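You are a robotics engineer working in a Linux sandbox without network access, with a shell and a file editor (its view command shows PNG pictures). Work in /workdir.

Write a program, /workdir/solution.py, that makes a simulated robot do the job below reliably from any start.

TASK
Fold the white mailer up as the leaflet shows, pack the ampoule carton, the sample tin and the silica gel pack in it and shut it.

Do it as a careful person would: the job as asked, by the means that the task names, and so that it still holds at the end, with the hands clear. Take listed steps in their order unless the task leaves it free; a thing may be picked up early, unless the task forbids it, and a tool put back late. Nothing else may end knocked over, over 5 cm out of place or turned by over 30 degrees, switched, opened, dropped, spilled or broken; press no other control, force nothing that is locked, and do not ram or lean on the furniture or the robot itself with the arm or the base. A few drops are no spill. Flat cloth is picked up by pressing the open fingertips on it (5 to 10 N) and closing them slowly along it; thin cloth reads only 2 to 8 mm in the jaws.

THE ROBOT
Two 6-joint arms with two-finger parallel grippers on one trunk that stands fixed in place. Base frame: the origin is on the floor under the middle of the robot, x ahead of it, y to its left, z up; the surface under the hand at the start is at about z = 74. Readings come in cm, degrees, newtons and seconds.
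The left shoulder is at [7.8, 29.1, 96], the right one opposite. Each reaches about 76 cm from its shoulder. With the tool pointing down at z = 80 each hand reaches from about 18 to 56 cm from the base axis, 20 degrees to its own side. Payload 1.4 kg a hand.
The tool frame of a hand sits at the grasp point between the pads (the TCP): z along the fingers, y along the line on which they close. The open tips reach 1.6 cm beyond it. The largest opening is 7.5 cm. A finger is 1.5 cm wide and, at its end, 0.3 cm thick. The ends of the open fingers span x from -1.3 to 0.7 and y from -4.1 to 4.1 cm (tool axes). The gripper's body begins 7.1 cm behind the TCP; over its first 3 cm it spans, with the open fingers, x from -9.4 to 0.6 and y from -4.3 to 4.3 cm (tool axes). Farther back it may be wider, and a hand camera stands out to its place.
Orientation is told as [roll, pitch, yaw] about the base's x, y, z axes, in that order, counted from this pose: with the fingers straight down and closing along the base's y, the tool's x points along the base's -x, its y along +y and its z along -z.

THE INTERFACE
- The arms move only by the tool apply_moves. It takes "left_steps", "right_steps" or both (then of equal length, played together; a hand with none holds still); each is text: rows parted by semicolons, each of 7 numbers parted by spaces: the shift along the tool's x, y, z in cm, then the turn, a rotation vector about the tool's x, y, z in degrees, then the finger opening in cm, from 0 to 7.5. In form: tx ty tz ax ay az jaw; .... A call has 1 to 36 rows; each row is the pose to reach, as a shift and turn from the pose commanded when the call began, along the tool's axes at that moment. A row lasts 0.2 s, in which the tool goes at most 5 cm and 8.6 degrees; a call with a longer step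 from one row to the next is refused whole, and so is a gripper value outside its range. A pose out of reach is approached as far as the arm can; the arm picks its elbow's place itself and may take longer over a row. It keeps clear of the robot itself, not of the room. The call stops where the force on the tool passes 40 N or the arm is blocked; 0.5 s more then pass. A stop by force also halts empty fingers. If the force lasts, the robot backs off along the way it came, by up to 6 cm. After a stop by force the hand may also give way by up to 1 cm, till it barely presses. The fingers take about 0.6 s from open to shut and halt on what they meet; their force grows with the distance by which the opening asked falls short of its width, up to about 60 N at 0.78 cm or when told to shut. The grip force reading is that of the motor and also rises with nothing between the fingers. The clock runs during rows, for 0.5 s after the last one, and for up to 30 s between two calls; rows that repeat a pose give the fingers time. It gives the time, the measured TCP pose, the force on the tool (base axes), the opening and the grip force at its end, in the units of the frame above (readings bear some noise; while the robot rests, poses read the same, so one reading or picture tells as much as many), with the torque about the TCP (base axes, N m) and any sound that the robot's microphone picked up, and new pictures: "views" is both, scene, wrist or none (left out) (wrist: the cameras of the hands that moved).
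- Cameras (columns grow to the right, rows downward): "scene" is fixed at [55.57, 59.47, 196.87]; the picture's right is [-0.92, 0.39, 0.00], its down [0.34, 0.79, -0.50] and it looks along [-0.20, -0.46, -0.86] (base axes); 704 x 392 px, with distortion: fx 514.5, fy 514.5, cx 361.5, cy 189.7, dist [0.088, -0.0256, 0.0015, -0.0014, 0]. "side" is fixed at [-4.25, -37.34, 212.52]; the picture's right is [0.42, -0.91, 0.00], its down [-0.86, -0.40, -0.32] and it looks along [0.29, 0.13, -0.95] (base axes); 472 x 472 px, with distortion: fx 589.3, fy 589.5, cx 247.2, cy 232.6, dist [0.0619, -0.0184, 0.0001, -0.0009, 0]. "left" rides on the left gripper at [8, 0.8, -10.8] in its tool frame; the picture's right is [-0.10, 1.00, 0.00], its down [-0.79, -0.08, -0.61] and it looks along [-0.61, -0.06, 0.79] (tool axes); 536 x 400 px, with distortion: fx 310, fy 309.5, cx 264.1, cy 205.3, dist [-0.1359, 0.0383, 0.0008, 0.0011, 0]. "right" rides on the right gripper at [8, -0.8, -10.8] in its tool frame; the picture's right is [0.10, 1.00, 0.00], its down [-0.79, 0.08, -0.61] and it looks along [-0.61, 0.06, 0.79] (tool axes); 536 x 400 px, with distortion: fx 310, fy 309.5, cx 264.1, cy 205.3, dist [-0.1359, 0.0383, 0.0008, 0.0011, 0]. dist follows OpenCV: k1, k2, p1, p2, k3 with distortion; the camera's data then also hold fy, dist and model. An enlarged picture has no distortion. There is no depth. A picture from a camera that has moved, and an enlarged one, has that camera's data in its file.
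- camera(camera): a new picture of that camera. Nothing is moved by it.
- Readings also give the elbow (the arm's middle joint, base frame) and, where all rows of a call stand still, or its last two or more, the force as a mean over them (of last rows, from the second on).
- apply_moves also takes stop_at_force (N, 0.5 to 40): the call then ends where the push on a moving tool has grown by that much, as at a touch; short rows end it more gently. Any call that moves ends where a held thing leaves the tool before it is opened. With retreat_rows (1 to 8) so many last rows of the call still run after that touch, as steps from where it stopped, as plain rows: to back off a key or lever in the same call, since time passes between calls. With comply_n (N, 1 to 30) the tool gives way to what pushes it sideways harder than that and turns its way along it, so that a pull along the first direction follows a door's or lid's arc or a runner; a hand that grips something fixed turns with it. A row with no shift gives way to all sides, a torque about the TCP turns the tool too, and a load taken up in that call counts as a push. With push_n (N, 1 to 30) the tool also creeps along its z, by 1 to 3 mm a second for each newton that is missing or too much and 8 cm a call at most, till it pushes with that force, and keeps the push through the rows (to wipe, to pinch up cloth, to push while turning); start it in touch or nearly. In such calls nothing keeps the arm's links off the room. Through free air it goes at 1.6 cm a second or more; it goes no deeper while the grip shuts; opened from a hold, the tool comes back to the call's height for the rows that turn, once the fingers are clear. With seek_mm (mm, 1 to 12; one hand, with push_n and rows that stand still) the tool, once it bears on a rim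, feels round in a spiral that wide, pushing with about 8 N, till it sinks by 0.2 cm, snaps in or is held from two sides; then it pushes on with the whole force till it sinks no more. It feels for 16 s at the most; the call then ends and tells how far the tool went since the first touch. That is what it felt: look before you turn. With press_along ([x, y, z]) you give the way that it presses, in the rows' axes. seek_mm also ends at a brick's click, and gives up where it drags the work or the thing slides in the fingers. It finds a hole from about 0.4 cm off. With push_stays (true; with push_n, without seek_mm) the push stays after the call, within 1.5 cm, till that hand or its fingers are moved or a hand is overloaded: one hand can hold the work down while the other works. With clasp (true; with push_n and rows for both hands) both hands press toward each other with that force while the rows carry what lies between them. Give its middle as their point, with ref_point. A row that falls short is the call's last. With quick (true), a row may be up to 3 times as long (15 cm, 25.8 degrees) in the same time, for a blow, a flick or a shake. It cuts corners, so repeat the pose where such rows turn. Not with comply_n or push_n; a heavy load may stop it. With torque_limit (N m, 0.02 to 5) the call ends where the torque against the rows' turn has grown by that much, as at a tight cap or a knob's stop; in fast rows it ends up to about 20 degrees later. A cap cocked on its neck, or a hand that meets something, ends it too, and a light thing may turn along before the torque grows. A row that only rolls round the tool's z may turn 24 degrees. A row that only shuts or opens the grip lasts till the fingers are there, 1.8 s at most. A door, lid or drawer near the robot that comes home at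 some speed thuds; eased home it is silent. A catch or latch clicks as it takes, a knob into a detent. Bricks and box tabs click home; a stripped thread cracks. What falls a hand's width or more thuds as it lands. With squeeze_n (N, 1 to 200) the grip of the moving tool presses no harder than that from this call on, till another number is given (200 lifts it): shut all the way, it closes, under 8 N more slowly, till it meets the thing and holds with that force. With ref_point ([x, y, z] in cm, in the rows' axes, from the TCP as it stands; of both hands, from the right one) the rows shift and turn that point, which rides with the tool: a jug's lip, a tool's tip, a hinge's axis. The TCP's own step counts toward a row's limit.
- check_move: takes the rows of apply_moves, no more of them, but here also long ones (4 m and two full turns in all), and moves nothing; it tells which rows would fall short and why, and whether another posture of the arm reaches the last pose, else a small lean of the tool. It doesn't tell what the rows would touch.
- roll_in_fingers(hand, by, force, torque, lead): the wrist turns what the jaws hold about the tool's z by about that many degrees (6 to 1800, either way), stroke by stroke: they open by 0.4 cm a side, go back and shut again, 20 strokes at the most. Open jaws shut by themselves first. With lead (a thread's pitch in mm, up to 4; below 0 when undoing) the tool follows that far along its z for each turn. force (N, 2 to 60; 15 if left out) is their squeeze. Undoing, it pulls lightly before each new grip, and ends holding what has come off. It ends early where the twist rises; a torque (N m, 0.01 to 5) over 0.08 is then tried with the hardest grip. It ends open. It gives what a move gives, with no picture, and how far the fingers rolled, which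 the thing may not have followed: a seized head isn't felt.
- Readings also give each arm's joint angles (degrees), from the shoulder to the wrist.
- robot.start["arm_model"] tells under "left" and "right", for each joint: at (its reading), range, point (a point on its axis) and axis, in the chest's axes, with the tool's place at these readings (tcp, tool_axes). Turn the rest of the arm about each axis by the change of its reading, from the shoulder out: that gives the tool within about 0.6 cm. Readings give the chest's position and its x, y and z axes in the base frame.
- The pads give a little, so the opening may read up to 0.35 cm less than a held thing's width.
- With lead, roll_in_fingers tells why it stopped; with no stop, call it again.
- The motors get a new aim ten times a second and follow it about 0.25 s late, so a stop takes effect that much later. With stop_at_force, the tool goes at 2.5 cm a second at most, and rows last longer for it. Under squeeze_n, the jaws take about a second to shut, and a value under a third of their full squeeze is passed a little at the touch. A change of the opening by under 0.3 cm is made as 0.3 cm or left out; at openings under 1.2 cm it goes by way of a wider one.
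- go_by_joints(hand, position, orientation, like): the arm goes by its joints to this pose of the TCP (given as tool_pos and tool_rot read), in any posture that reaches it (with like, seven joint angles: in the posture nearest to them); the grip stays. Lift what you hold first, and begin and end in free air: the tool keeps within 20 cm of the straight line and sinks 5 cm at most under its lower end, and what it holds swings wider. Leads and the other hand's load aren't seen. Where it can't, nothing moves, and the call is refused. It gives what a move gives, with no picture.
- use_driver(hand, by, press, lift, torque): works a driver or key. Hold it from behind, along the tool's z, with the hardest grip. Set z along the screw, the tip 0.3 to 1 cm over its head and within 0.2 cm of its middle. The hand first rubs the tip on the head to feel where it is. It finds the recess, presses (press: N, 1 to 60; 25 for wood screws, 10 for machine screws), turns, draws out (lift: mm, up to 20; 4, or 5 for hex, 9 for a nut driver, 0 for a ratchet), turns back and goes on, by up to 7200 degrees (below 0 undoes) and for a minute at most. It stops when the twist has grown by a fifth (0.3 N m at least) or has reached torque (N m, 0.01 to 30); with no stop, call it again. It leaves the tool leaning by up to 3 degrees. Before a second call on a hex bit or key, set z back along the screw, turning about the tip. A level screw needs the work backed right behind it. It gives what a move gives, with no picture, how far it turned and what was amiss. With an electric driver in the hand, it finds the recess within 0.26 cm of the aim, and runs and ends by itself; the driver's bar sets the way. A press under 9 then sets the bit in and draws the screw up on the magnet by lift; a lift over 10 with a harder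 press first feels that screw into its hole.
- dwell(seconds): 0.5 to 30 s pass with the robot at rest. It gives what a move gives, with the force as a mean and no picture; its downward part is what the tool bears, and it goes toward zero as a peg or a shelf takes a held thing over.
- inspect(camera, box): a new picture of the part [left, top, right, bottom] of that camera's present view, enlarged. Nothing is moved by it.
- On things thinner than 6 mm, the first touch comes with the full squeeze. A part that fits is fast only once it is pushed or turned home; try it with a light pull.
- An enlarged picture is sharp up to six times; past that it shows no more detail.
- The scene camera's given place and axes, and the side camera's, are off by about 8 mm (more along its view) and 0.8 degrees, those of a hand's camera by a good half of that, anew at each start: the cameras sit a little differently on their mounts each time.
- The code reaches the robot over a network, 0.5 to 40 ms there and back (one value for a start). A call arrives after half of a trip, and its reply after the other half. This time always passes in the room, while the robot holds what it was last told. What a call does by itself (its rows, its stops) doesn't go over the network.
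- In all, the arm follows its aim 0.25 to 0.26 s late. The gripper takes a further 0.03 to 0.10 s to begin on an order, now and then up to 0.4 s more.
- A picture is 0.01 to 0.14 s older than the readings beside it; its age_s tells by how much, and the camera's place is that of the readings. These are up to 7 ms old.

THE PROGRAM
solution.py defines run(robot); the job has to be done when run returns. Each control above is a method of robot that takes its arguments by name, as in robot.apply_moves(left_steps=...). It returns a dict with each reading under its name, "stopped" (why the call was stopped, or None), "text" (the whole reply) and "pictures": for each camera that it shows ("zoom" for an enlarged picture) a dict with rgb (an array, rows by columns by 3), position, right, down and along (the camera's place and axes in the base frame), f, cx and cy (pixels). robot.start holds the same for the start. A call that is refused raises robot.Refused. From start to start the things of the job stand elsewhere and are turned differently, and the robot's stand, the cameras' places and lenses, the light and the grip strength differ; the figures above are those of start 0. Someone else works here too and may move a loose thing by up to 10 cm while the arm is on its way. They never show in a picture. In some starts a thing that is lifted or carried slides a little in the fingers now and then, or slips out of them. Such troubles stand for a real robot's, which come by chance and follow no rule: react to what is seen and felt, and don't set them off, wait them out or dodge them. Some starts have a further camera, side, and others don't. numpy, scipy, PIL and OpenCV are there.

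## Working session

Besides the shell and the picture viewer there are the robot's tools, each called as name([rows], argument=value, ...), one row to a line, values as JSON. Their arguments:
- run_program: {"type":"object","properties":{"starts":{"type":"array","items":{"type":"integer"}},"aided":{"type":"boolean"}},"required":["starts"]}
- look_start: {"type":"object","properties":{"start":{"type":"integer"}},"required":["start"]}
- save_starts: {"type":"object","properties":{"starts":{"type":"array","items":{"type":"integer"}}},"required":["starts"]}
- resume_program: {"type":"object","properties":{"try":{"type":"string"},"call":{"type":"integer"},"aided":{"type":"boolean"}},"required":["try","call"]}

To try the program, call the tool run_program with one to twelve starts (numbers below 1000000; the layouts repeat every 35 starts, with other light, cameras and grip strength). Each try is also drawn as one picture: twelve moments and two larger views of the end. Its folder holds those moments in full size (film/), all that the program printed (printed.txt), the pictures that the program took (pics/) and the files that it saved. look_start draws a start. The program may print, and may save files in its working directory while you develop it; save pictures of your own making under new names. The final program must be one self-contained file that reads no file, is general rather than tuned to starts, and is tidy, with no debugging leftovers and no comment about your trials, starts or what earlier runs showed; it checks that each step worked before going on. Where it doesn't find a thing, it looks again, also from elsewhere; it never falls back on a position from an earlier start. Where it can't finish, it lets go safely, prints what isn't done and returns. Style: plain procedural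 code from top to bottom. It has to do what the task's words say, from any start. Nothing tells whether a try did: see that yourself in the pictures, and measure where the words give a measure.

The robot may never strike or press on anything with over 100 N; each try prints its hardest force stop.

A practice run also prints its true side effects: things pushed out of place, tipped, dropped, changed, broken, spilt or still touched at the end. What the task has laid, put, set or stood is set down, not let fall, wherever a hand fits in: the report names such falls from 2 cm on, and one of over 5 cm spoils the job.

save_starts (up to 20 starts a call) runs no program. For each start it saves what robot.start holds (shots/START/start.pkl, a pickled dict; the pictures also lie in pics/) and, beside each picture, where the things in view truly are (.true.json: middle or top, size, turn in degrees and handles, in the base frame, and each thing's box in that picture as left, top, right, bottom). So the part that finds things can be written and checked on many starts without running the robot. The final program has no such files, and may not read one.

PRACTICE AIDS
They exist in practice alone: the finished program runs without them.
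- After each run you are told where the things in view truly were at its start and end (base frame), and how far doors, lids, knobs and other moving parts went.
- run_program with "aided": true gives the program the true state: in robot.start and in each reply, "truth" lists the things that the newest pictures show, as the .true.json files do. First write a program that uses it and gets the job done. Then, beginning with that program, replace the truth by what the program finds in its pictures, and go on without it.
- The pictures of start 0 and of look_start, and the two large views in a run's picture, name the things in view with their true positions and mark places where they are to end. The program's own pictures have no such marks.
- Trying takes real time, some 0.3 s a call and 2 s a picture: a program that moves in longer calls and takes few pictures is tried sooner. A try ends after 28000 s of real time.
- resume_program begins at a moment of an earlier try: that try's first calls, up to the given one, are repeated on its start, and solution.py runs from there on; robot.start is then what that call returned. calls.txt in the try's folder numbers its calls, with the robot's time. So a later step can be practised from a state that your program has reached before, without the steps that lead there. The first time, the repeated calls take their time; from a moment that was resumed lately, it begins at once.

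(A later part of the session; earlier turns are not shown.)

run_program(starts=[106,113,109,110,111,114,116,117], aided=true)

```text
start 106: the program ran to its end; ended at 827 s after 552 calls; force stops 0; side effects: none; picture: runs/110_start106/film.png
truly, at the start (base frame, cm): white mailer middle [36.1, -10.2, 74.1], turned -78.0 degrees; ampoule carton middle [46.9, 23.2, 74.8], turned -1.0 degrees; white mailer inside top [36.5, -10.1, 74.3], turned -78.0 degrees; sample tin middle [59.8, 26.1, 74.8], turned -101.0 degrees; silica gel pack middle [54.1, -26.4, 74.8], turned -64.0 degrees; white mailer front wall middle [27.1, -12.1, 74.1], turned to 0.0 degrees (shut 90.0, open 0.0); white mailer right front ear middle [29.7, -23.5, 74.1], turned to -0.0 degrees (shut 90.0, open 0.0); white mailer right outer wall middle [38.7, -22.5, 74.1], turned to -0.0 degrees (shut 90.0, open 0.0); white mailer right wall top middle [39.5, -26.0, 74.1], turned to 0.0 degrees (shut 90.0, open 0.0); white mailer left front ear middle [24.8, -0.7, 74.1], turned to -0.0 degrees (shut 90.0, open 0.0); white mailer right inner wall middle [40.2, -29.5, 74.1], turned to 0.0 degrees (shut 90.0, open 0.0); white mailer back wall middle [45.0, -8.2, 74.1], turned to -0.0 degrees (shut 90.0, open 0.0); white mailer right back ear middle [47.3, -19.6, 74.1], turned to 0.0 degrees (shut 90.0, open 0.0); white mailer left outer wall middle [33.4, 2.1, 74.1], turned to -0.0 degrees (shut 90.0, open 0.0); white mailer left wall top middle [32.6, 5.6, 74.1], turned to 0.0 degrees (shut 90.0, open 0.0); white mailer left back ear middle [42.4, 3.1, 74.1], turned to 0.0 degrees (shut 90.0, open 0.0)
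truly, at the end (base frame, cm): white mailer middle [36.4, 0.4, 74.1], turned -88.0 degrees; ampoule carton middle [36.6, -0.5, 75.1], turned 2.0 degrees; white mailer inside top [36.8, 0.4, 74.3], turned -88.0 degrees; sample tin middle [36.1, 4.3, 75.1], turned 171.0 degrees; silica gel pack middle [36.9, -5.2, 75.1], turned 2.0 degrees; white mailer left wall top middle [36.0, 9.4, 80.7], turned to 81.6 degrees (shut 90.0, open 0.0); white mailer right wall top middle [36.8, -8.6, 80.7], turned to 80.9 degrees (shut 90.0, open 0.0); white mailer right front ear middle [33.5, -8.8, 77.3], turned to 89.5 degrees (shut 90.0, open 0.0); white mailer left outer wall middle [36.0, 9.7, 77.4], turned to 89.6 degrees (shut 90.0, open 0.0); white mailer left front ear middle [32.7, 9.2, 77.3], turned to 89.5 degrees (shut 90.0, open 0.0); white mailer right outer wall middle [36.8, -9.0, 77.4], turned to 89.6 degrees (shut 90.0, open 0.0); white mailer left inner wall middle [36.0, 9.0, 77.6], turned to 97.7 degrees (shut 90.0, open 0.0); white mailer left lid wing middle [36.1, 8.0, 78.1], turned to 103.2 degrees (shut 90.0, open 0.0); white mailer right lid wing middle [36.8, -7.8, 78.0], turned to 91.7 degrees (shut 90.0, open 0.0); white mailer right inner wall middle [36.7, -8.3, 77.6], turned to 98.3 degrees (shut 90.0, open 0.0); white mailer left back ear middle [39.2, 9.5, 77.2], turned to 89.5 degrees (shut 90.0, open 0.0)
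truly, parts that move: white mailer front wall turns from 90 (shut) to 0 (open) degrees: 0 at the start, 0 to 160.8 on the way, 89.2 at the end; white mailer right front ear turns from 90 (shut) to 0 (open) degrees: -0 at the start, -76 to 157.7 on the way, 89.5 at the end; white mailer right outer wall turns from 90 (shut) to 0 (open) degrees: -0 at the start, -0 to 91.8 on the way, 89.6 at the end; white mailer right wall top turns from 90 (shut) to 0 (open) degrees: 0 at the start, 0 to 98.2 on the way, 80.9 at the end; white mailer left front ear turns from 90 (shut) to 0 (open) degrees: -0 at the start, -76 to 150.5 on the way, 89.5 at the end; white mailer right inner wall turns from 90 (shut) to 0 (open) degrees: 0 at the start, 0 to 105 on the way, 98.3 at the end; white mailer back wall turns from 90 (shut) to 0 (open) degrees: -0 at the start, -0.4 to 161.6 on the way, 91.2 at the end; white mailer right back ear turns from 90 (shut) to 0 (open) degrees: 0 at the start, -78.9 to 152.9 on the way, 89.5 at the end
DONE locked 10 t 825.3

start 113: the program ran to its end; ended at 948 s after 647 calls; force stops 0; side effects: none; picture: runs/110_start113/film.png
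truly, at the start (base frame, cm): white mailer middle [42.6, -8.8, 74.1], turned -71.0 degrees; ampoule carton middle [59.3, 24.4, 74.8], turned 74.0 degrees; white mailer inside top [43.0, -8.7, 74.3], turned -71.0 degrees; sample tin middle [45.1, 20.1, 74.8], turned -27.0 degrees; silica gel pack middle [44.2, -42.7, 74.8], turned 162.0 degrees; white mailer front wall middle [34.0, -11.7, 74.1], turned to 0.0 degrees (shut 90.0, open 0.0); white mailer right front ear middle [37.8, -22.7, 74.1], turned to -0.0 degrees (shut 90.0, open 0.0); white mailer left front ear middle [30.3, -0.7, 74.1], turned to -0.0 degrees (shut 90.0, open 0.0); white mailer right outer wall middle [46.7, -20.7, 74.1], turned to -0.0 degrees (shut 90.0, open 0.0); white mailer left outer wall middle [38.5, 3.1, 74.1], turned to -0.0 degrees (shut 90.0, open 0.0); white mailer right wall top middle [47.8, -24.1, 74.1], turned to 0.0 degrees (shut 90.0, open 0.0); white mailer left wall top middle [37.4, 6.5, 74.1], turned to 0.0 degrees (shut 90.0, open 0.0); white mailer right inner wall middle [49.0, -27.4, 74.1], turned to 0.0 degrees (shut 90.0, open 0.0); white mailer back wall middle [51.3, -5.8, 74.1], turned to -0.0 degrees (shut 90.0, open 0.0); white mailer right back ear middle [54.9, -16.9, 74.1], turned to 0.0 degrees (shut 90.0, open 0.0); white mailer left inner wall middle [36.2, 9.9, 74.1], turned to 0.0 degrees (shut 90.0, open 0.0)
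truly, at the end (base frame, cm): white mailer middle [36.8, -0.6, 74.1], turned -90.0 degrees; white mailer inside top [37.2, -0.6, 74.3], turned -90.0 degrees; silica gel pack middle [36.8, -5.8, 75.1], turned -179.0 degrees; white mailer left wall top middle [36.8, 8.4, 80.7], turned to 81.3 degrees (shut 90.0, open 0.0); white mailer right wall top middle [36.9, -9.6, 80.7], turned to 79.4 degrees (shut 90.0, open 0.0); white mailer right front ear middle [33.6, -9.6, 77.3], turned to 89.5 degrees (shut 90.0, open 0.0); white mailer left front ear middle [33.4, 8.4, 77.3], turned to 89.5 degrees (shut 90.0, open 0.0); white mailer left outer wall middle [36.8, 8.8, 77.4], turned to 89.6 degrees (shut 90.0, open 0.0); white mailer right outer wall middle [36.9, -9.9, 77.4], turned to 89.7 degrees (shut 90.0, open 0.0); white mailer left inner wall middle [36.8, 8.1, 77.6], turned to 98.0 degrees (shut 90.0, open 0.0); white mailer right lid wing middle [37.0, -8.7, 78.0], turned to 91.3 degrees (shut 90.0, open 0.0); white mailer right inner wall middle [36.9, -9.2, 77.6], turned to 99.9 degrees (shut 90.0, open 0.0); white mailer left lid wing middle [36.8, 7.1, 78.1], turned to 103.2 degrees (shut 90.0, open 0.0); white mailer left back ear middle [40.0, 8.4, 77.2], turned to 89.5 degrees (shut 90.0, open 0.0); white mailer right back ear middle [40.1, -9.6, 77.2], turned to 89.5 degrees (shut 90.0, open 0.0); white mailer lid middle [36.8, -0.6, 80.4], turned to 91.2 degrees (shut 90.0, open 0.0)
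truly, parts that move: white mailer front wall turns from 90 (shut) to 0 (open) degrees: 0 at the start, 0 to 161.4 on the way, 89.2 at the end; white mailer right front ear turns from 90 (shut) to 0 (open) degrees: -0 at the start, -78 to 155.3 on the way, 89.5 at the end; white mailer left front ear turns from 90 (shut) to 0 (open) degrees: -0 at the start, -78 to 151.1 on the way, 89.5 at the end; white mailer right outer wall turns from 90 (shut) to 0 (open) degrees: -0 at the start, -0 to 91 on the way, 89.7 at the end; white mailer left outer wall turns from 90 (shut) to 0 (open) degrees: -0 at the start, -0.3 to 90.4 on the way, 89.6 at the end; white mailer right wall top turns from 90 (shut) to 0 (open) degrees: 0 at the start, 0 to 91.3 on the way, 79.4 at the end; white mailer left wall top turns from 90 (shut) to 0 (open) degrees: 0 at the start, -0.2 to 99.5 on the way, 81.3 at the end; white mailer right inner wall turns from 90 (shut) to 0 (open) degrees: 0 at the start, 0 to 109.6 on the way, 99.9 at the end
folding the left side: the side wall did not come up
folding the left side: the side wall did not come up
DONE locked 10 t 947.1

start 109: the program ran to its end; ended at 803 s after 545 calls; force stops 0; side effects: none; picture: runs/110_start109/film.png
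truly, at the start (base frame, cm): white mailer middle [31.0, 14.0, 74.1], turned -98.0 degrees; ampoule carton middle [34.2, 42.7, 74.8], turned -104.0 degrees; white mailer inside top [31.3, 13.9, 74.3], turned -98.0 degrees; sample tin middle [55.2, 39.4, 74.8], turned 9.0 degrees; silica gel pack middle [44.2, -21.0, 74.8], turned 21.0 degrees; white mailer right outer wall middle [29.1, 1.5, 74.1], turned to -0.0 degrees (shut 90.0, open 0.0); white mailer right wall top middle [28.6, -2.1, 74.1], turned to 0.0 degrees (shut 90.0, open 0.0); white mailer right front ear middle [20.3, 3.8, 74.1], turned to -0.0 degrees (shut 90.0, open 0.0); white mailer right inner wall middle [28.0, -5.5, 74.1], turned to 0.0 degrees (shut 90.0, open 0.0); white mailer left outer wall middle [32.8, 26.4, 74.1], turned to -0.0 degrees (shut 90.0, open 0.0); white mailer left front ear middle [23.7, 26.8, 74.1], turned to -0.0 degrees (shut 90.0, open 0.0); white mailer right back ear middle [38.2, 1.1, 74.1], turned to 0.0 degrees (shut 90.0, open 0.0); white mailer left wall top middle [33.3, 30.0, 74.1], turned to 0.0 degrees (shut 90.0, open 0.0); white mailer left inner wall middle [33.9, 33.5, 74.1], turned to 0.0 degrees (shut 90.0, open 0.0); white mailer front wall middle [21.9, 15.3, 74.1], turned to 0.0 degrees (shut 90.0, open 0.0); white mailer left back ear middle [41.6, 24.1, 74.1], turned to 0.0 degrees (shut 90.0, open 0.0)
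truly, at the end (base frame, cm): white mailer middle [34.5, 3.1, 74.1], turned -87.0 degrees; ampoule carton middle [34.5, 2.1, 75.1], turned -178.0 degrees; sample tin middle [34.3, 6.7, 75.1], turned -100.0 degrees; silica gel pack middle [34.7, -2.0, 75.1], turned -179.0 degrees; white mailer left wall top middle [34.0, 12.2, 80.7], turned to 82.0 degrees (shut 90.0, open 0.0); white mailer right wall top middle [35.0, -5.9, 80.7], turned to 80.8 degrees (shut 90.0, open 0.0); white mailer left outer wall middle [34.0, 12.5, 77.4], turned to 89.6 degrees (shut 90.0, open 0.0); white mailer left front ear middle [30.7, 12.0, 77.3], turned to 89.5 degrees (shut 90.0, open 0.0); white mailer right front ear middle [31.7, -6.0, 77.3], turned to 89.5 degrees (shut 90.0, open 0.0); white mailer left inner wall middle [34.0, 11.8, 77.5], turned to 97.3 degrees (shut 90.0, open 0.0); white mailer left lid wing middle [34.1, 10.8, 78.1], turned to 103.2 degrees (shut 90.0, open 0.0); white mailer right outer wall middle [35.0, -6.2, 77.4], turned to 89.6 degrees (shut 90.0, open 0.0); white mailer right lid wing middle [35.0, -5.0, 78.0], turned to 91.9 degrees (shut 90.0, open 0.0); white mailer right inner wall middle [34.9, -5.5, 77.6], turned to 98.5 degrees (shut 90.0, open 0.0); white mailer left back ear middle [37.2, 12.3, 77.2], turned to 89.5 degrees (shut 90.0, open 0.0); white mailer lid middle [34.5, 3.1, 80.4], turned to 91.1 degrees (shut 90.0, open 0.0)
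truly, parts that move: white mailer right outer wall turns from 90 (shut) to 0 (open) degrees: -0 at the start, -0 to 91.2 on the way, 89.6 at the end; white mailer right wall top turns from 90 (shut) to 0 (open) degrees: 0 at the start, -0.1 to 97.3 on the way, 80.8 at the end; white mailer right front ear turns from 90 (shut) to 0 (open) degrees: -0 at the start, -76.4 to 156.3 on the way, 89.5 at the end; white mailer right inner wall turns from 90 (shut) to 0 (open) degrees: 0 at the start, 0 to 103.6 on the way, 98.5 at the end; white mailer left outer wall turns from 90 (shut) to 0 (open) degrees: -0 at the start, -0.5 to 90.4 on the way, 89.6 at the end; white mailer left front ear turns from 90 (shut) to 0 (open) degrees: -0 at the start, -76.4 to 151.9 on the way, 89.5 at the end; white mailer right back ear turns from 90 (shut) to 0 (open) degrees: 0 at the start, -78.8 to 151.4 on the way, 89.5 at the end; white mailer left wall top turns from 90 (shut) to 0 (open) degrees: 0 at the start, 0 to 98.8 on the way, 82 at the end
DONE locked 10 t 802.1

start 110: the program ran to its end; ended at 792 s after 541 calls; force stops 0; side effects: none; picture: runs/110_start110/film.png
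truly, at the start (base frame, cm): white mailer middle [35.9, -1.4, 74.1], turned -77.0 degrees; ampoule carton middle [27.2, 26.9, 74.8], turned 8.0 degrees; white mailer inside top [36.3, -1.3, 74.3], turned -77.0 degrees; sample tin middle [35.2, 38.1, 74.8], turned -43.0 degrees; silica gel pack middle [27.6, -31.3, 74.8], turned 17.0 degrees; white mailer front wall middle [27.0, -3.4, 74.1], turned to 0.0 degrees (shut 90.0, open 0.0); white mailer right front ear middle [29.7, -14.7, 74.1], turned to -0.0 degrees (shut 90.0, open 0.0); white mailer left inner wall middle [31.5, 17.9, 74.1], turned to 0.0 degrees (shut 90.0, open 0.0); white mailer left wall top middle [32.3, 14.4, 74.1], turned to 0.0 degrees (shut 90.0, open 0.0); white mailer left outer wall middle [33.1, 10.9, 74.1], turned to -0.0 degrees (shut 90.0, open 0.0); white mailer left front ear middle [24.5, 8.0, 74.1], turned to -0.0 degrees (shut 90.0, open 0.0); white mailer right outer wall middle [38.7, -13.6, 74.1], turned to -0.0 degrees (shut 90.0, open 0.0); white mailer right wall top middle [39.5, -17.1, 74.1], turned to 0.0 degrees (shut 90.0, open 0.0); white mailer left back ear middle [42.1, 12.0, 74.1], turned to 0.0 degrees (shut 90.0, open 0.0); white mailer right inner wall middle [40.3, -20.6, 74.1], turned to 0.0 degrees (shut 90.0, open 0.0); white mailer back wall middle [44.8, 0.7, 74.1], turned to -0.0 degrees (shut 90.0, open 0.0)
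truly, at the end (base frame, cm): white mailer middle [34.8, 0.0, 74.1], turned -89.0 degrees; ampoule carton middle [34.8, -0.7, 75.1], turned 1.0 degrees; white mailer inside top [35.2, 0.0, 74.3], turned -89.0 degrees; silica gel pack middle [35.2, -5.0, 75.1], turned -178.0 degrees; white mailer left wall top middle [34.7, 9.0, 80.7], turned to 82.1 degrees (shut 90.0, open 0.0); white mailer right wall top middle [35.0, -9.0, 80.7], turned to 80.8 degrees (shut 90.0, open 0.0); white mailer right front ear middle [31.6, -9.0, 77.3], turned to 89.5 degrees (shut 90.0, open 0.0); white mailer left outer wall middle [34.7, 9.4, 77.4], turned to 89.6 degrees (shut 90.0, open 0.0); white mailer left front ear middle [31.4, 9.0, 77.3], turned to 89.5 degrees (shut 90.0, open 0.0); white mailer right outer wall middle [35.0, -9.3, 77.4], turned to 89.6 degrees (shut 90.0, open 0.0); white mailer left inner wall middle [34.7, 8.7, 77.5], turned to 97.2 degrees (shut 90.0, open 0.0); white mailer right lid wing middle [35.0, -8.1, 78.0], turned to 91.1 degrees (shut 90.0, open 0.0); white mailer right inner wall middle [34.9, -8.6, 77.6], turned to 98.5 degrees (shut 90.0, open 0.0); white mailer left lid wing middle [34.8, 7.7, 78.1], turned to 103.2 degrees (shut 90.0, open 0.0); white mailer left back ear middle [37.9, 9.1, 77.2], turned to 89.5 degrees (shut 90.0, open 0.0); white mailer lid middle [34.9, 0.0, 80.4], turned to 91.1 degrees (shut 90.0, open 0.0)
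truly, parts that move: white mailer front wall turns from 90 (shut) to 0 (open) degrees: 0 at the start, 0 to 161.1 on the way, 89.2 at the end; white mailer right front ear turns from 90 (shut) to 0 (open) degrees: -0 at the start, -76.9 to 156.6 on the way, 89.5 at the end; white mailer left inner wall turns from 90 (shut) to 0 (open) degrees: 0 at the start, -0.2 to 106.3 on the way, 97.2 at the end; white mailer left wall top turns from 90 (shut) to 0 (open) degrees: 0 at the start, -0.2 to 99.4 on the way, 82.1 at the end; white mailer left outer wall turns from 90 (shut) to 0 (open) degrees: -0 at the start, -0.4 to 90.3 on the way, 89.6 at the end; white mailer left front ear turns from 90 (shut) to 0 (open) degrees: -0 at the start, -76.9 to 152.7 on the way, 89.5 at the end; white mailer right outer wall turns from 90 (shut) to 0 (open) degrees: -0 at the start, -0 to 91.2 on the way, 89.6 at the end; white mailer right wall top turns from 90 (shut) to 0 (open) degrees: 0 at the start, 0 to 98 on the way, 80.8 at the end
DONE locked 10 t 791.0

start 111: the program ran to its end; ended at 338 s after 234 calls; force stops 0; side effects: none; picture: runs/110_start111/film.png
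truly, at the start (base frame, cm): white mailer middle [33.2, 6.2, 74.1], turned -159.0 degrees; ampoule carton middle [25.1, 27.0, 74.8], turned -23.0 degrees; white mailer inside top [33.3, 5.8, 74.3], turned -159.0 degrees; sample tin middle [52.0, 25.6, 74.8], turned -148.0 degrees; silica gel pack middle [26.7, -29.8, 74.8], turned -104.0 degrees; white mailer right back ear middle [25.6, -6.4, 74.1], turned to 0.0 degrees (shut 90.0, open 0.0); white mailer right outer wall middle [21.4, 1.6, 74.1], turned to -0.0 degrees (shut 90.0, open 0.0); white mailer back wall middle [36.5, -2.4, 74.1], turned to -0.0 degrees (shut 90.0, open 0.0); white mailer right wall top middle [18.1, 0.3, 74.1], turned to -0.0 degrees (shut 90.0, open 0.0); white mailer right lid wing middle [29.9, -14.6, 74.1], turned to 0.0 degrees (shut 90.0, open 0.0); white mailer front wall middle [29.9, 14.7, 74.1], turned to 0.0 degrees (shut 90.0, open 0.0); white mailer right inner wall middle [14.8, -1.0, 74.1], turned to -0.0 degrees (shut 90.0, open 0.0); white mailer left front ear middle [40.7, 18.8, 74.1], turned to -0.0 degrees (shut 90.0, open 0.0); white mailer lid middle [39.7, -10.8, 74.1], turned to -0.0 degrees (shut 90.0, open 0.0); white mailer right front ear middle [19.1, 10.4, 74.1], turned to -0.0 degrees (shut 90.0, open 0.0); white mailer left outer wall middle [44.9, 10.7, 74.1], turned to -0.0 degrees (shut 90.0, open 0.0)
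truly, at the end (base frame, cm): white mailer middle [38.0, 2.7, 74.2], turned -87.0 degrees; ampoule carton middle [36.2, 36.9, 74.8], turned -1.0 degrees; white mailer inside top [38.4, 2.7, 74.3], turned -87.0 degrees; sample tin middle [45.4, 35.9, 74.8], turned -146.0 degrees; silica gel pack middle [26.7, -29.8, 74.8], turned -104.0 degrees; white mailer right inner wall middle [39.0, -17.0, 74.3], turned to -0.0 degrees (shut 90.0, open 0.0); white mailer left inner wall middle [36.9, 22.4, 74.3], turned to -0.0 degrees (shut 90.0, open 0.0); white mailer left wall top middle [37.1, 18.9, 74.2], turned to -0.0 degrees (shut 90.0, open 0.0); white mailer right wall top middle [38.8, -13.4, 74.2], turned to 0.2 degrees (shut 90.0, open 0.0); white mailer left front ear middle [28.5, 13.8, 75.0], turned to 0.0 degrees (shut 90.0, open 0.0); white mailer right front ear middle [29.7, -9.4, 75.0], turned to 0.1 degrees (shut 90.0, open 0.0); white mailer left outer wall middle [37.3, 15.3, 74.2], turned to 0.6 degrees (shut 90.0, open 0.0); white mailer right outer wall middle [38.6, -9.9, 74.2], turned to 0.5 degrees (shut 90.0, open 0.0); white mailer right back ear middle [47.6, -8.4, 74.2], turned to 0.1 degrees (shut 90.0, open 0.0); white mailer left back ear middle [46.3, 14.8, 74.2], turned to 0.1 degrees (shut 90.0, open 0.0); white mailer front wall middle [29.0, 2.2, 75.0], turned to 16.3 degrees (shut 90.0, open 0.0)
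truly, parts that move: white mailer right back ear turns from 90 (shut) to 0 (open) degrees: 0 at the start, 0 to 0.1 on the way, 0.1 at the end; white mailer right outer wall turns from 90 (shut) to 0 (open) degrees: -0 at the start, -0 to 2 on the way, 0.5 at the end; white mailer back wall turns from 90 (shut) to 0 (open) degrees: -0 at the start, -0.5 to 7.7 on the way, -0.5 at the end; white mailer right wall top turns from 90 (shut) to 0 (open) degrees: -0 at the start, -0 to 0.3 on the way, 0.2 at the end; white mailer right lid wing turns from 90 (shut) to 0 (open) degrees: 0 at the start, 0 to 0.2 on the way, 0.2 at the end; white mailer front wall turns from 90 (shut) to 0 (open) degrees: 0 at the start, 0 to 50.8 on the way, 16.3 at the end; white mailer right inner wall turns from 90 (shut) to 0 (open) degrees: -0 at the start, -0 to -0 on the way, -0 at the end; white mailer left front ear turns from 90 (shut) to 0 (open) degrees: -0 at the start, -0 to -0 on the way, 0 at the end
folding the back wall: the right hand fell short of its pose
While drawing back: the right hand fell short of its pose
folding the back wall: the right hand fell short of its pose
folding the back wall: the right hand fell short of its pose
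folding the back wall: the right hand fell short of its pose
[('fold_walls', 2078), ('until', 2072)] folding the back wall did not succeed

start 114: the program ran to its end; ended at 827 s after 558 calls; force stops 0; side effects: none; picture: runs/110_start114/film.png
truly, at the start (base frame, cm): white mailer middle [36.5, 11.3, 74.1], turned -101.0 degrees; ampoule carton middle [66.8, 21.1, 74.8], turned -53.0 degrees; white mailer inside top [36.9, 11.2, 74.3], turned -101.0 degrees; sample tin middle [44.6, 40.7, 74.8], turned -179.0 degrees; silica gel pack middle [34.1, -19.3, 74.8], turned 119.0 degrees; white mailer left front ear middle [30.0, 24.4, 74.1], turned to -0.0 degrees (shut 90.0, open 0.0); white mailer left outer wall middle [39.0, 23.6, 74.1], turned to -0.0 degrees (shut 90.0, open 0.0); white mailer left wall top middle [39.7, 27.1, 74.1], turned to 0.0 degrees (shut 90.0, open 0.0); white mailer left inner wall middle [40.4, 30.6, 74.1], turned to 0.0 degrees (shut 90.0, open 0.0); white mailer front wall middle [27.6, 13.0, 74.1], turned to 0.0 degrees (shut 90.0, open 0.0); white mailer right front ear middle [25.4, 1.6, 74.1], turned to -0.0 degrees (shut 90.0, open 0.0); white mailer right wall top middle [33.4, -4.6, 74.1], turned to 0.0 degrees (shut 90.0, open 0.0); white mailer right inner wall middle [32.7, -8.1, 74.1], turned to 0.0 degrees (shut 90.0, open 0.0); white mailer right outer wall middle [34.1, -1.1, 74.1], turned to -0.0 degrees (shut 90.0, open 0.0); white mailer left back ear middle [47.6, 20.9, 74.1], turned to 0.0 degrees (shut 90.0, open 0.0); white mailer back wall middle [45.5, 9.5, 74.1], turned to -0.0 degrees (shut 90.0, open 0.0)
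truly, at the end (base frame, cm): white mailer middle [35.2, 2.9, 74.1], turned -85.0 degrees; ampoule carton middle [35.4, 1.9, 75.1], turned 6.0 degrees; white mailer inside top [35.6, 2.9, 74.3], turned -85.0 degrees; silica gel pack middle [35.6, -2.4, 75.1], turned -177.0 degrees; white mailer left wall top middle [34.4, 11.8, 80.7], turned to 81.3 degrees (shut 90.0, open 0.0); white mailer right wall top middle [36.0, -6.1, 80.7], turned to 81.2 degrees (shut 90.0, open 0.0); white mailer left outer wall middle [34.4, 12.2, 77.4], turned to 89.6 degrees (shut 90.0, open 0.0); white mailer left front ear middle [31.1, 11.6, 77.3], turned to 89.5 degrees (shut 90.0, open 0.0); white mailer left inner wall middle [34.5, 11.5, 77.6], turned to 98.0 degrees (shut 90.0, open 0.0); white mailer left lid wing middle [34.6, 10.5, 78.1], turned to 103.2 degrees (shut 90.0, open 0.0); white mailer right front ear middle [32.7, -6.4, 77.3], turned to 89.5 degrees (shut 90.0, open 0.0); white mailer left back ear middle [37.6, 12.1, 77.2], turned to 89.5 degrees (shut 90.0, open 0.0); white mailer right outer wall middle [36.1, -6.4, 77.4], turned to 89.6 degrees (shut 90.0, open 0.0); white mailer right inner wall middle [36.0, -5.7, 77.6], turned to 98.1 degrees (shut 90.0, open 0.0); white mailer right back ear middle [39.2, -5.8, 77.2], turned to 89.5 degrees (shut 90.0, open 0.0); white mailer lid middle [35.3, 2.9, 80.4], turned to 91.2 degrees (shut 90.0, open 0.0)
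truly, parts that move: white mailer left front ear turns from 90 (shut) to 0 (open) degrees: -0 at the start, -76.9 to 153 on the way, 89.5 at the end; white mailer left outer wall turns from 90 (shut) to 0 (open) degrees: -0 at the start, -0.2 to 90.4 on the way, 89.6 at the end; white mailer left wall top turns from 90 (shut) to 0 (open) degrees: 0 at the start, 0 to 99.7 on the way, 81.3 at the end; white mailer left inner wall turns from 90 (shut) to 0 (open) degrees: 0 at the start, -0.1 to 108.4 on the way, 98 at the end; white mailer front wall turns from 90 (shut) to 0 (open) degrees: 0 at the start, 0 to 161 on the way, 89.2 at the end; white mailer right front ear turns from 90 (shut) to 0 (open) degrees: -0 at the start, -76.9 to 155.9 on the way, 89.5 at the end; white mailer right wall top turns from 90 (shut) to 0 (open) degrees: 0 at the start, -0.3 to 95.2 on the way, 81.2 at the end; white mailer right inner wall turns from 90 (shut) to 0 (open) degrees: 0 at the start, 0 to 109.8 on the way, 98.1 at the end
DONE locked 10 t 826.2

start 116: the program ran to its end; ended at 875 s after 596 calls; force stops 0; side effects: none; picture: runs/110_start116/film.png
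truly, at the start (base frame, cm): white mailer middle [40.5, 8.2, 74.1], turned -119.0 degrees; ampoule carton middle [25.6, 27.2, 74.8], turned 30.0 degrees; white mailer inside top [40.8, 8.0, 74.3], turned -119.0 degrees; sample tin middle [42.7, 32.8, 74.8], turned 59.0 degrees; silica gel pack middle [31.4, -31.3, 74.8], turned -13.0 degrees; white mailer right inner wall middle [30.8, -9.0, 74.1], turned to 0.0 degrees (shut 90.0, open 0.0); white mailer right wall top middle [32.5, -5.9, 74.1], turned to 0.0 degrees (shut 90.0, open 0.0); white mailer right front ear middle [26.9, 2.5, 74.1], turned to -0.0 degrees (shut 90.0, open 0.0); white mailer right outer wall middle [34.3, -2.8, 74.1], turned to -0.0 degrees (shut 90.0, open 0.0); white mailer right back ear middle [42.6, -6.3, 74.1], turned to 0.0 degrees (shut 90.0, open 0.0); white mailer front wall middle [32.5, 12.7, 74.1], turned to 0.0 degrees (shut 90.0, open 0.0); white mailer left front ear middle [38.3, 22.8, 74.1], turned to -0.0 degrees (shut 90.0, open 0.0); white mailer back wall middle [48.4, 3.7, 74.1], turned to -0.0 degrees (shut 90.0, open 0.0); white mailer right lid wing middle [51.1, -10.0, 74.1], turned to 0.0 degrees (shut 90.0, open 0.0); white mailer left outer wall middle [46.6, 19.2, 74.1], turned to -0.0 degrees (shut 90.0, open 0.0); white mailer left wall top middle [48.4, 22.3, 74.1], turned to 0.0 degrees (shut 90.0, open 0.0)
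truly, at the end (base frame, cm): white mailer middle [34.9, 2.0, 74.1], turned -84.0 degrees; ampoule carton middle [35.1, 1.0, 75.1], turned 5.0 degrees; silica gel pack middle [35.3, -3.1, 75.1], turned 3.0 degrees; white mailer left wall top middle [34.0, 10.9, 80.7], turned to 83.8 degrees (shut 90.0, open 0.0); white mailer right wall top middle [35.8, -7.0, 80.7], turned to 81.9 degrees (shut 90.0, open 0.0); white mailer left outer wall middle [33.9, 11.3, 77.4], turned to 89.6 degrees (shut 90.0, open 0.0); white mailer right front ear middle [32.5, -7.3, 77.3], turned to 89.5 degrees (shut 90.0, open 0.0); white mailer left front ear middle [30.7, 10.6, 77.3], turned to 89.5 degrees (shut 90.0, open 0.0); white mailer left inner wall middle [34.0, 10.6, 77.5], turned to 95.5 degrees (shut 90.0, open 0.0); white mailer left lid wing middle [34.2, 9.6, 78.1], turned to 103.1 degrees (shut 90.0, open 0.0); white mailer right outer wall middle [35.8, -7.3, 77.4], turned to 89.6 degrees (shut 90.0, open 0.0); white mailer right lid wing middle [35.8, -6.1, 78.0], turned to 90.9 degrees (shut 90.0, open 0.0); white mailer right inner wall middle [35.8, -6.6, 77.5], turned to 97.4 degrees (shut 90.0, open 0.0); white mailer left back ear middle [37.2, 11.3, 77.2], turned to 89.5 degrees (shut 90.0, open 0.0); white mailer lid middle [34.9, 2.0, 80.4], turned to 91.1 degrees (shut 90.0, open 0.0); white mailer front wall middle [29.0, 1.4, 77.4], turned to 89.2 degrees (shut 90.0, open 0.0)
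truly, parts that move: white mailer right inner wall turns from 90 (shut) to 0 (open) degrees: 0 at the start, 0 to 109.8 on the way, 97.4 at the end; white mailer right wall top turns from 90 (shut) to 0 (open) degrees: 0 at the start, 0 to 98.1 on the way, 81.9 at the end; white mailer right front ear turns from 90 (shut) to 0 (open) degrees: -0 at the start, -76.2 to 156 on the way, 89.5 at the end; white mailer right outer wall turns from 90 (shut) to 0 (open) degrees: -0 at the start, -0 to 90.9 on the way, 89.6 at the end; white mailer right back ear turns from 90 (shut) to 0 (open) degrees: 0 at the start, -78.9 to 149.8 on the way, 89.5 at the end; white mailer front wall turns from 90 (shut) to 0 (open) degrees: 0 at the start, 0 to 160.8 on the way, 89.2 at the end; white mailer left front ear turns from 90 (shut) to 0 (open) degrees: -0 at the start, -76.2 to 152.9 on the way, 89.5 at the end; white mailer back wall turns from 90 (shut) to 0 (open) degrees: -0 at the start, -0.5 to 161.7 on the way, 91.2 at the end
folding the left side: the side wall did not come up
DONE locked 10 t 874.2

start 117: the program ran to its end; ended at 947 s after 657 calls; force stops 0; side effects: none; picture: runs/110_start117/film.png
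truly, at the start (base frame, cm): white mailer middle [28.0, -6.7, 74.1], turned -107.0 degrees; ampoule carton middle [41.6, 30.7, 74.8], turned -13.0 degrees; white mailer inside top [28.3, -6.9, 74.3], turned -107.0 degrees; sample tin middle [53.1, 16.3, 74.8], turned -75.0 degrees; silica gel pack middle [28.1, -46.6, 74.8], turned 58.0 degrees; white mailer right back ear middle [33.3, -20.5, 74.1], turned to 0.0 degrees (shut 90.0, open 0.0); white mailer left wall top middle [32.6, 8.8, 74.1], turned to 0.0 degrees (shut 90.0, open 0.0); white mailer left outer wall middle [31.6, 5.3, 74.1], turned to -0.0 degrees (shut 90.0, open 0.0); white mailer left inner wall middle [33.6, 12.1, 74.1], turned to 0.0 degrees (shut 90.0, open 0.0); white mailer right lid wing middle [42.3, -22.1, 74.1], turned to 0.0 degrees (shut 90.0, open 0.0); white mailer right outer wall middle [24.3, -18.8, 74.1], turned to -0.0 degrees (shut 90.0, open 0.0); white mailer left front ear middle [22.7, 7.0, 74.1], turned to -0.0 degrees (shut 90.0, open 0.0); white mailer left back ear middle [39.9, 1.8, 74.1], turned to 0.0 degrees (shut 90.0, open 0.0); white mailer right wall top middle [23.3, -22.2, 74.1], turned to 0.0 degrees (shut 90.0, open 0.0); white mailer back wall middle [36.7, -9.4, 74.1], turned to -0.0 degrees (shut 90.0, open 0.0); white mailer right inner wall middle [22.3, -25.6, 74.1], turned to 0.0 degrees (shut 90.0, open 0.0)
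truly, at the end (base frame, cm): white mailer middle [34.8, 0.1, 74.1], turned -87.0 degrees; ampoule carton middle [35.1, -1.1, 75.1], turned 2.0 degrees; white mailer inside top [35.2, 0.1, 74.3], turned -87.0 degrees; silica gel pack middle [35.2, -5.4, 75.1], turned -178.0 degrees; white mailer left wall top middle [34.3, 9.1, 80.7], turned to 81.9 degrees (shut 90.0, open 0.0); white mailer right wall top middle [35.3, -8.9, 80.7], turned to 81.2 degrees (shut 90.0, open 0.0); white mailer left outer wall middle [34.3, 9.4, 77.4], turned to 89.6 degrees (shut 90.0, open 0.0); white mailer left front ear middle [31.0, 8.9, 77.3], turned to 89.5 degrees (shut 90.0, open 0.0); white mailer left inner wall middle [34.4, 8.7, 77.5], turned to 97.5 degrees (shut 90.0, open 0.0); white mailer right front ear middle [32.0, -9.1, 77.3], turned to 89.5 degrees (shut 90.0, open 0.0); white mailer left lid wing middle [34.5, 7.7, 78.1], turned to 103.2 degrees (shut 90.0, open 0.0); white mailer right outer wall middle [35.3, -9.3, 77.4], turned to 89.6 degrees (shut 90.0, open 0.0); white mailer right lid wing middle [35.3, -8.1, 78.0], turned to 91.7 degrees (shut 90.0, open 0.0); white mailer right inner wall middle [35.3, -8.6, 77.6], turned to 98.1 degrees (shut 90.0, open 0.0); white mailer left back ear middle [37.5, 9.2, 77.2], turned to 89.5 degrees (shut 90.0, open 0.0); white mailer right back ear middle [38.5, -8.8, 77.2], turned to 89.5 degrees (shut 90.0, open 0.0)
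truly, parts that move: white mailer right back ear turns from 90 (shut) to 0 (open) degrees: 0 at the start, -78.9 to 150.6 on the way, 89.5 at the end; white mailer left wall top turns from 90 (shut) to 0 (open) degrees: 0 at the start, -0.1 to 99.3 on the way, 81.9 at the end; white mailer left outer wall turns from 90 (shut) to 0 (open) degrees: -0 at the start, -0.4 to 90.4 on the way, 89.6 at the end; white mailer left inner wall turns from 90 (shut) to 0 (open) degrees: 0 at the start, 0 to 110 on the way, 97.5 at the end; white mailer right lid wing turns from 90 (shut) to 0 (open) degrees: 0 at the start, 0 to 172 on the way, 91.7 at the end; white mailer right outer wall turns from 90 (shut) to 0 (open) degrees: -0 at the start, -0 to 91.2 on the way, 89.6 at the end; white mailer left front ear turns from 90 (shut) to 0 (open) degrees: -0 at the start, -75.7 to 150.9 on the way, 89.5 at the end; white mailer left back ear turns from 90 (shut) to 0 (open) degrees: 0 at the start, -73.9 to 152.6 on the way, 89.5 at the end
folding the left side: the side wall did not come up
folding the left side: the side wall did not come up
packing the gel pack: the right hand fell short of its pose
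DONE locked 10 t 945.7
```

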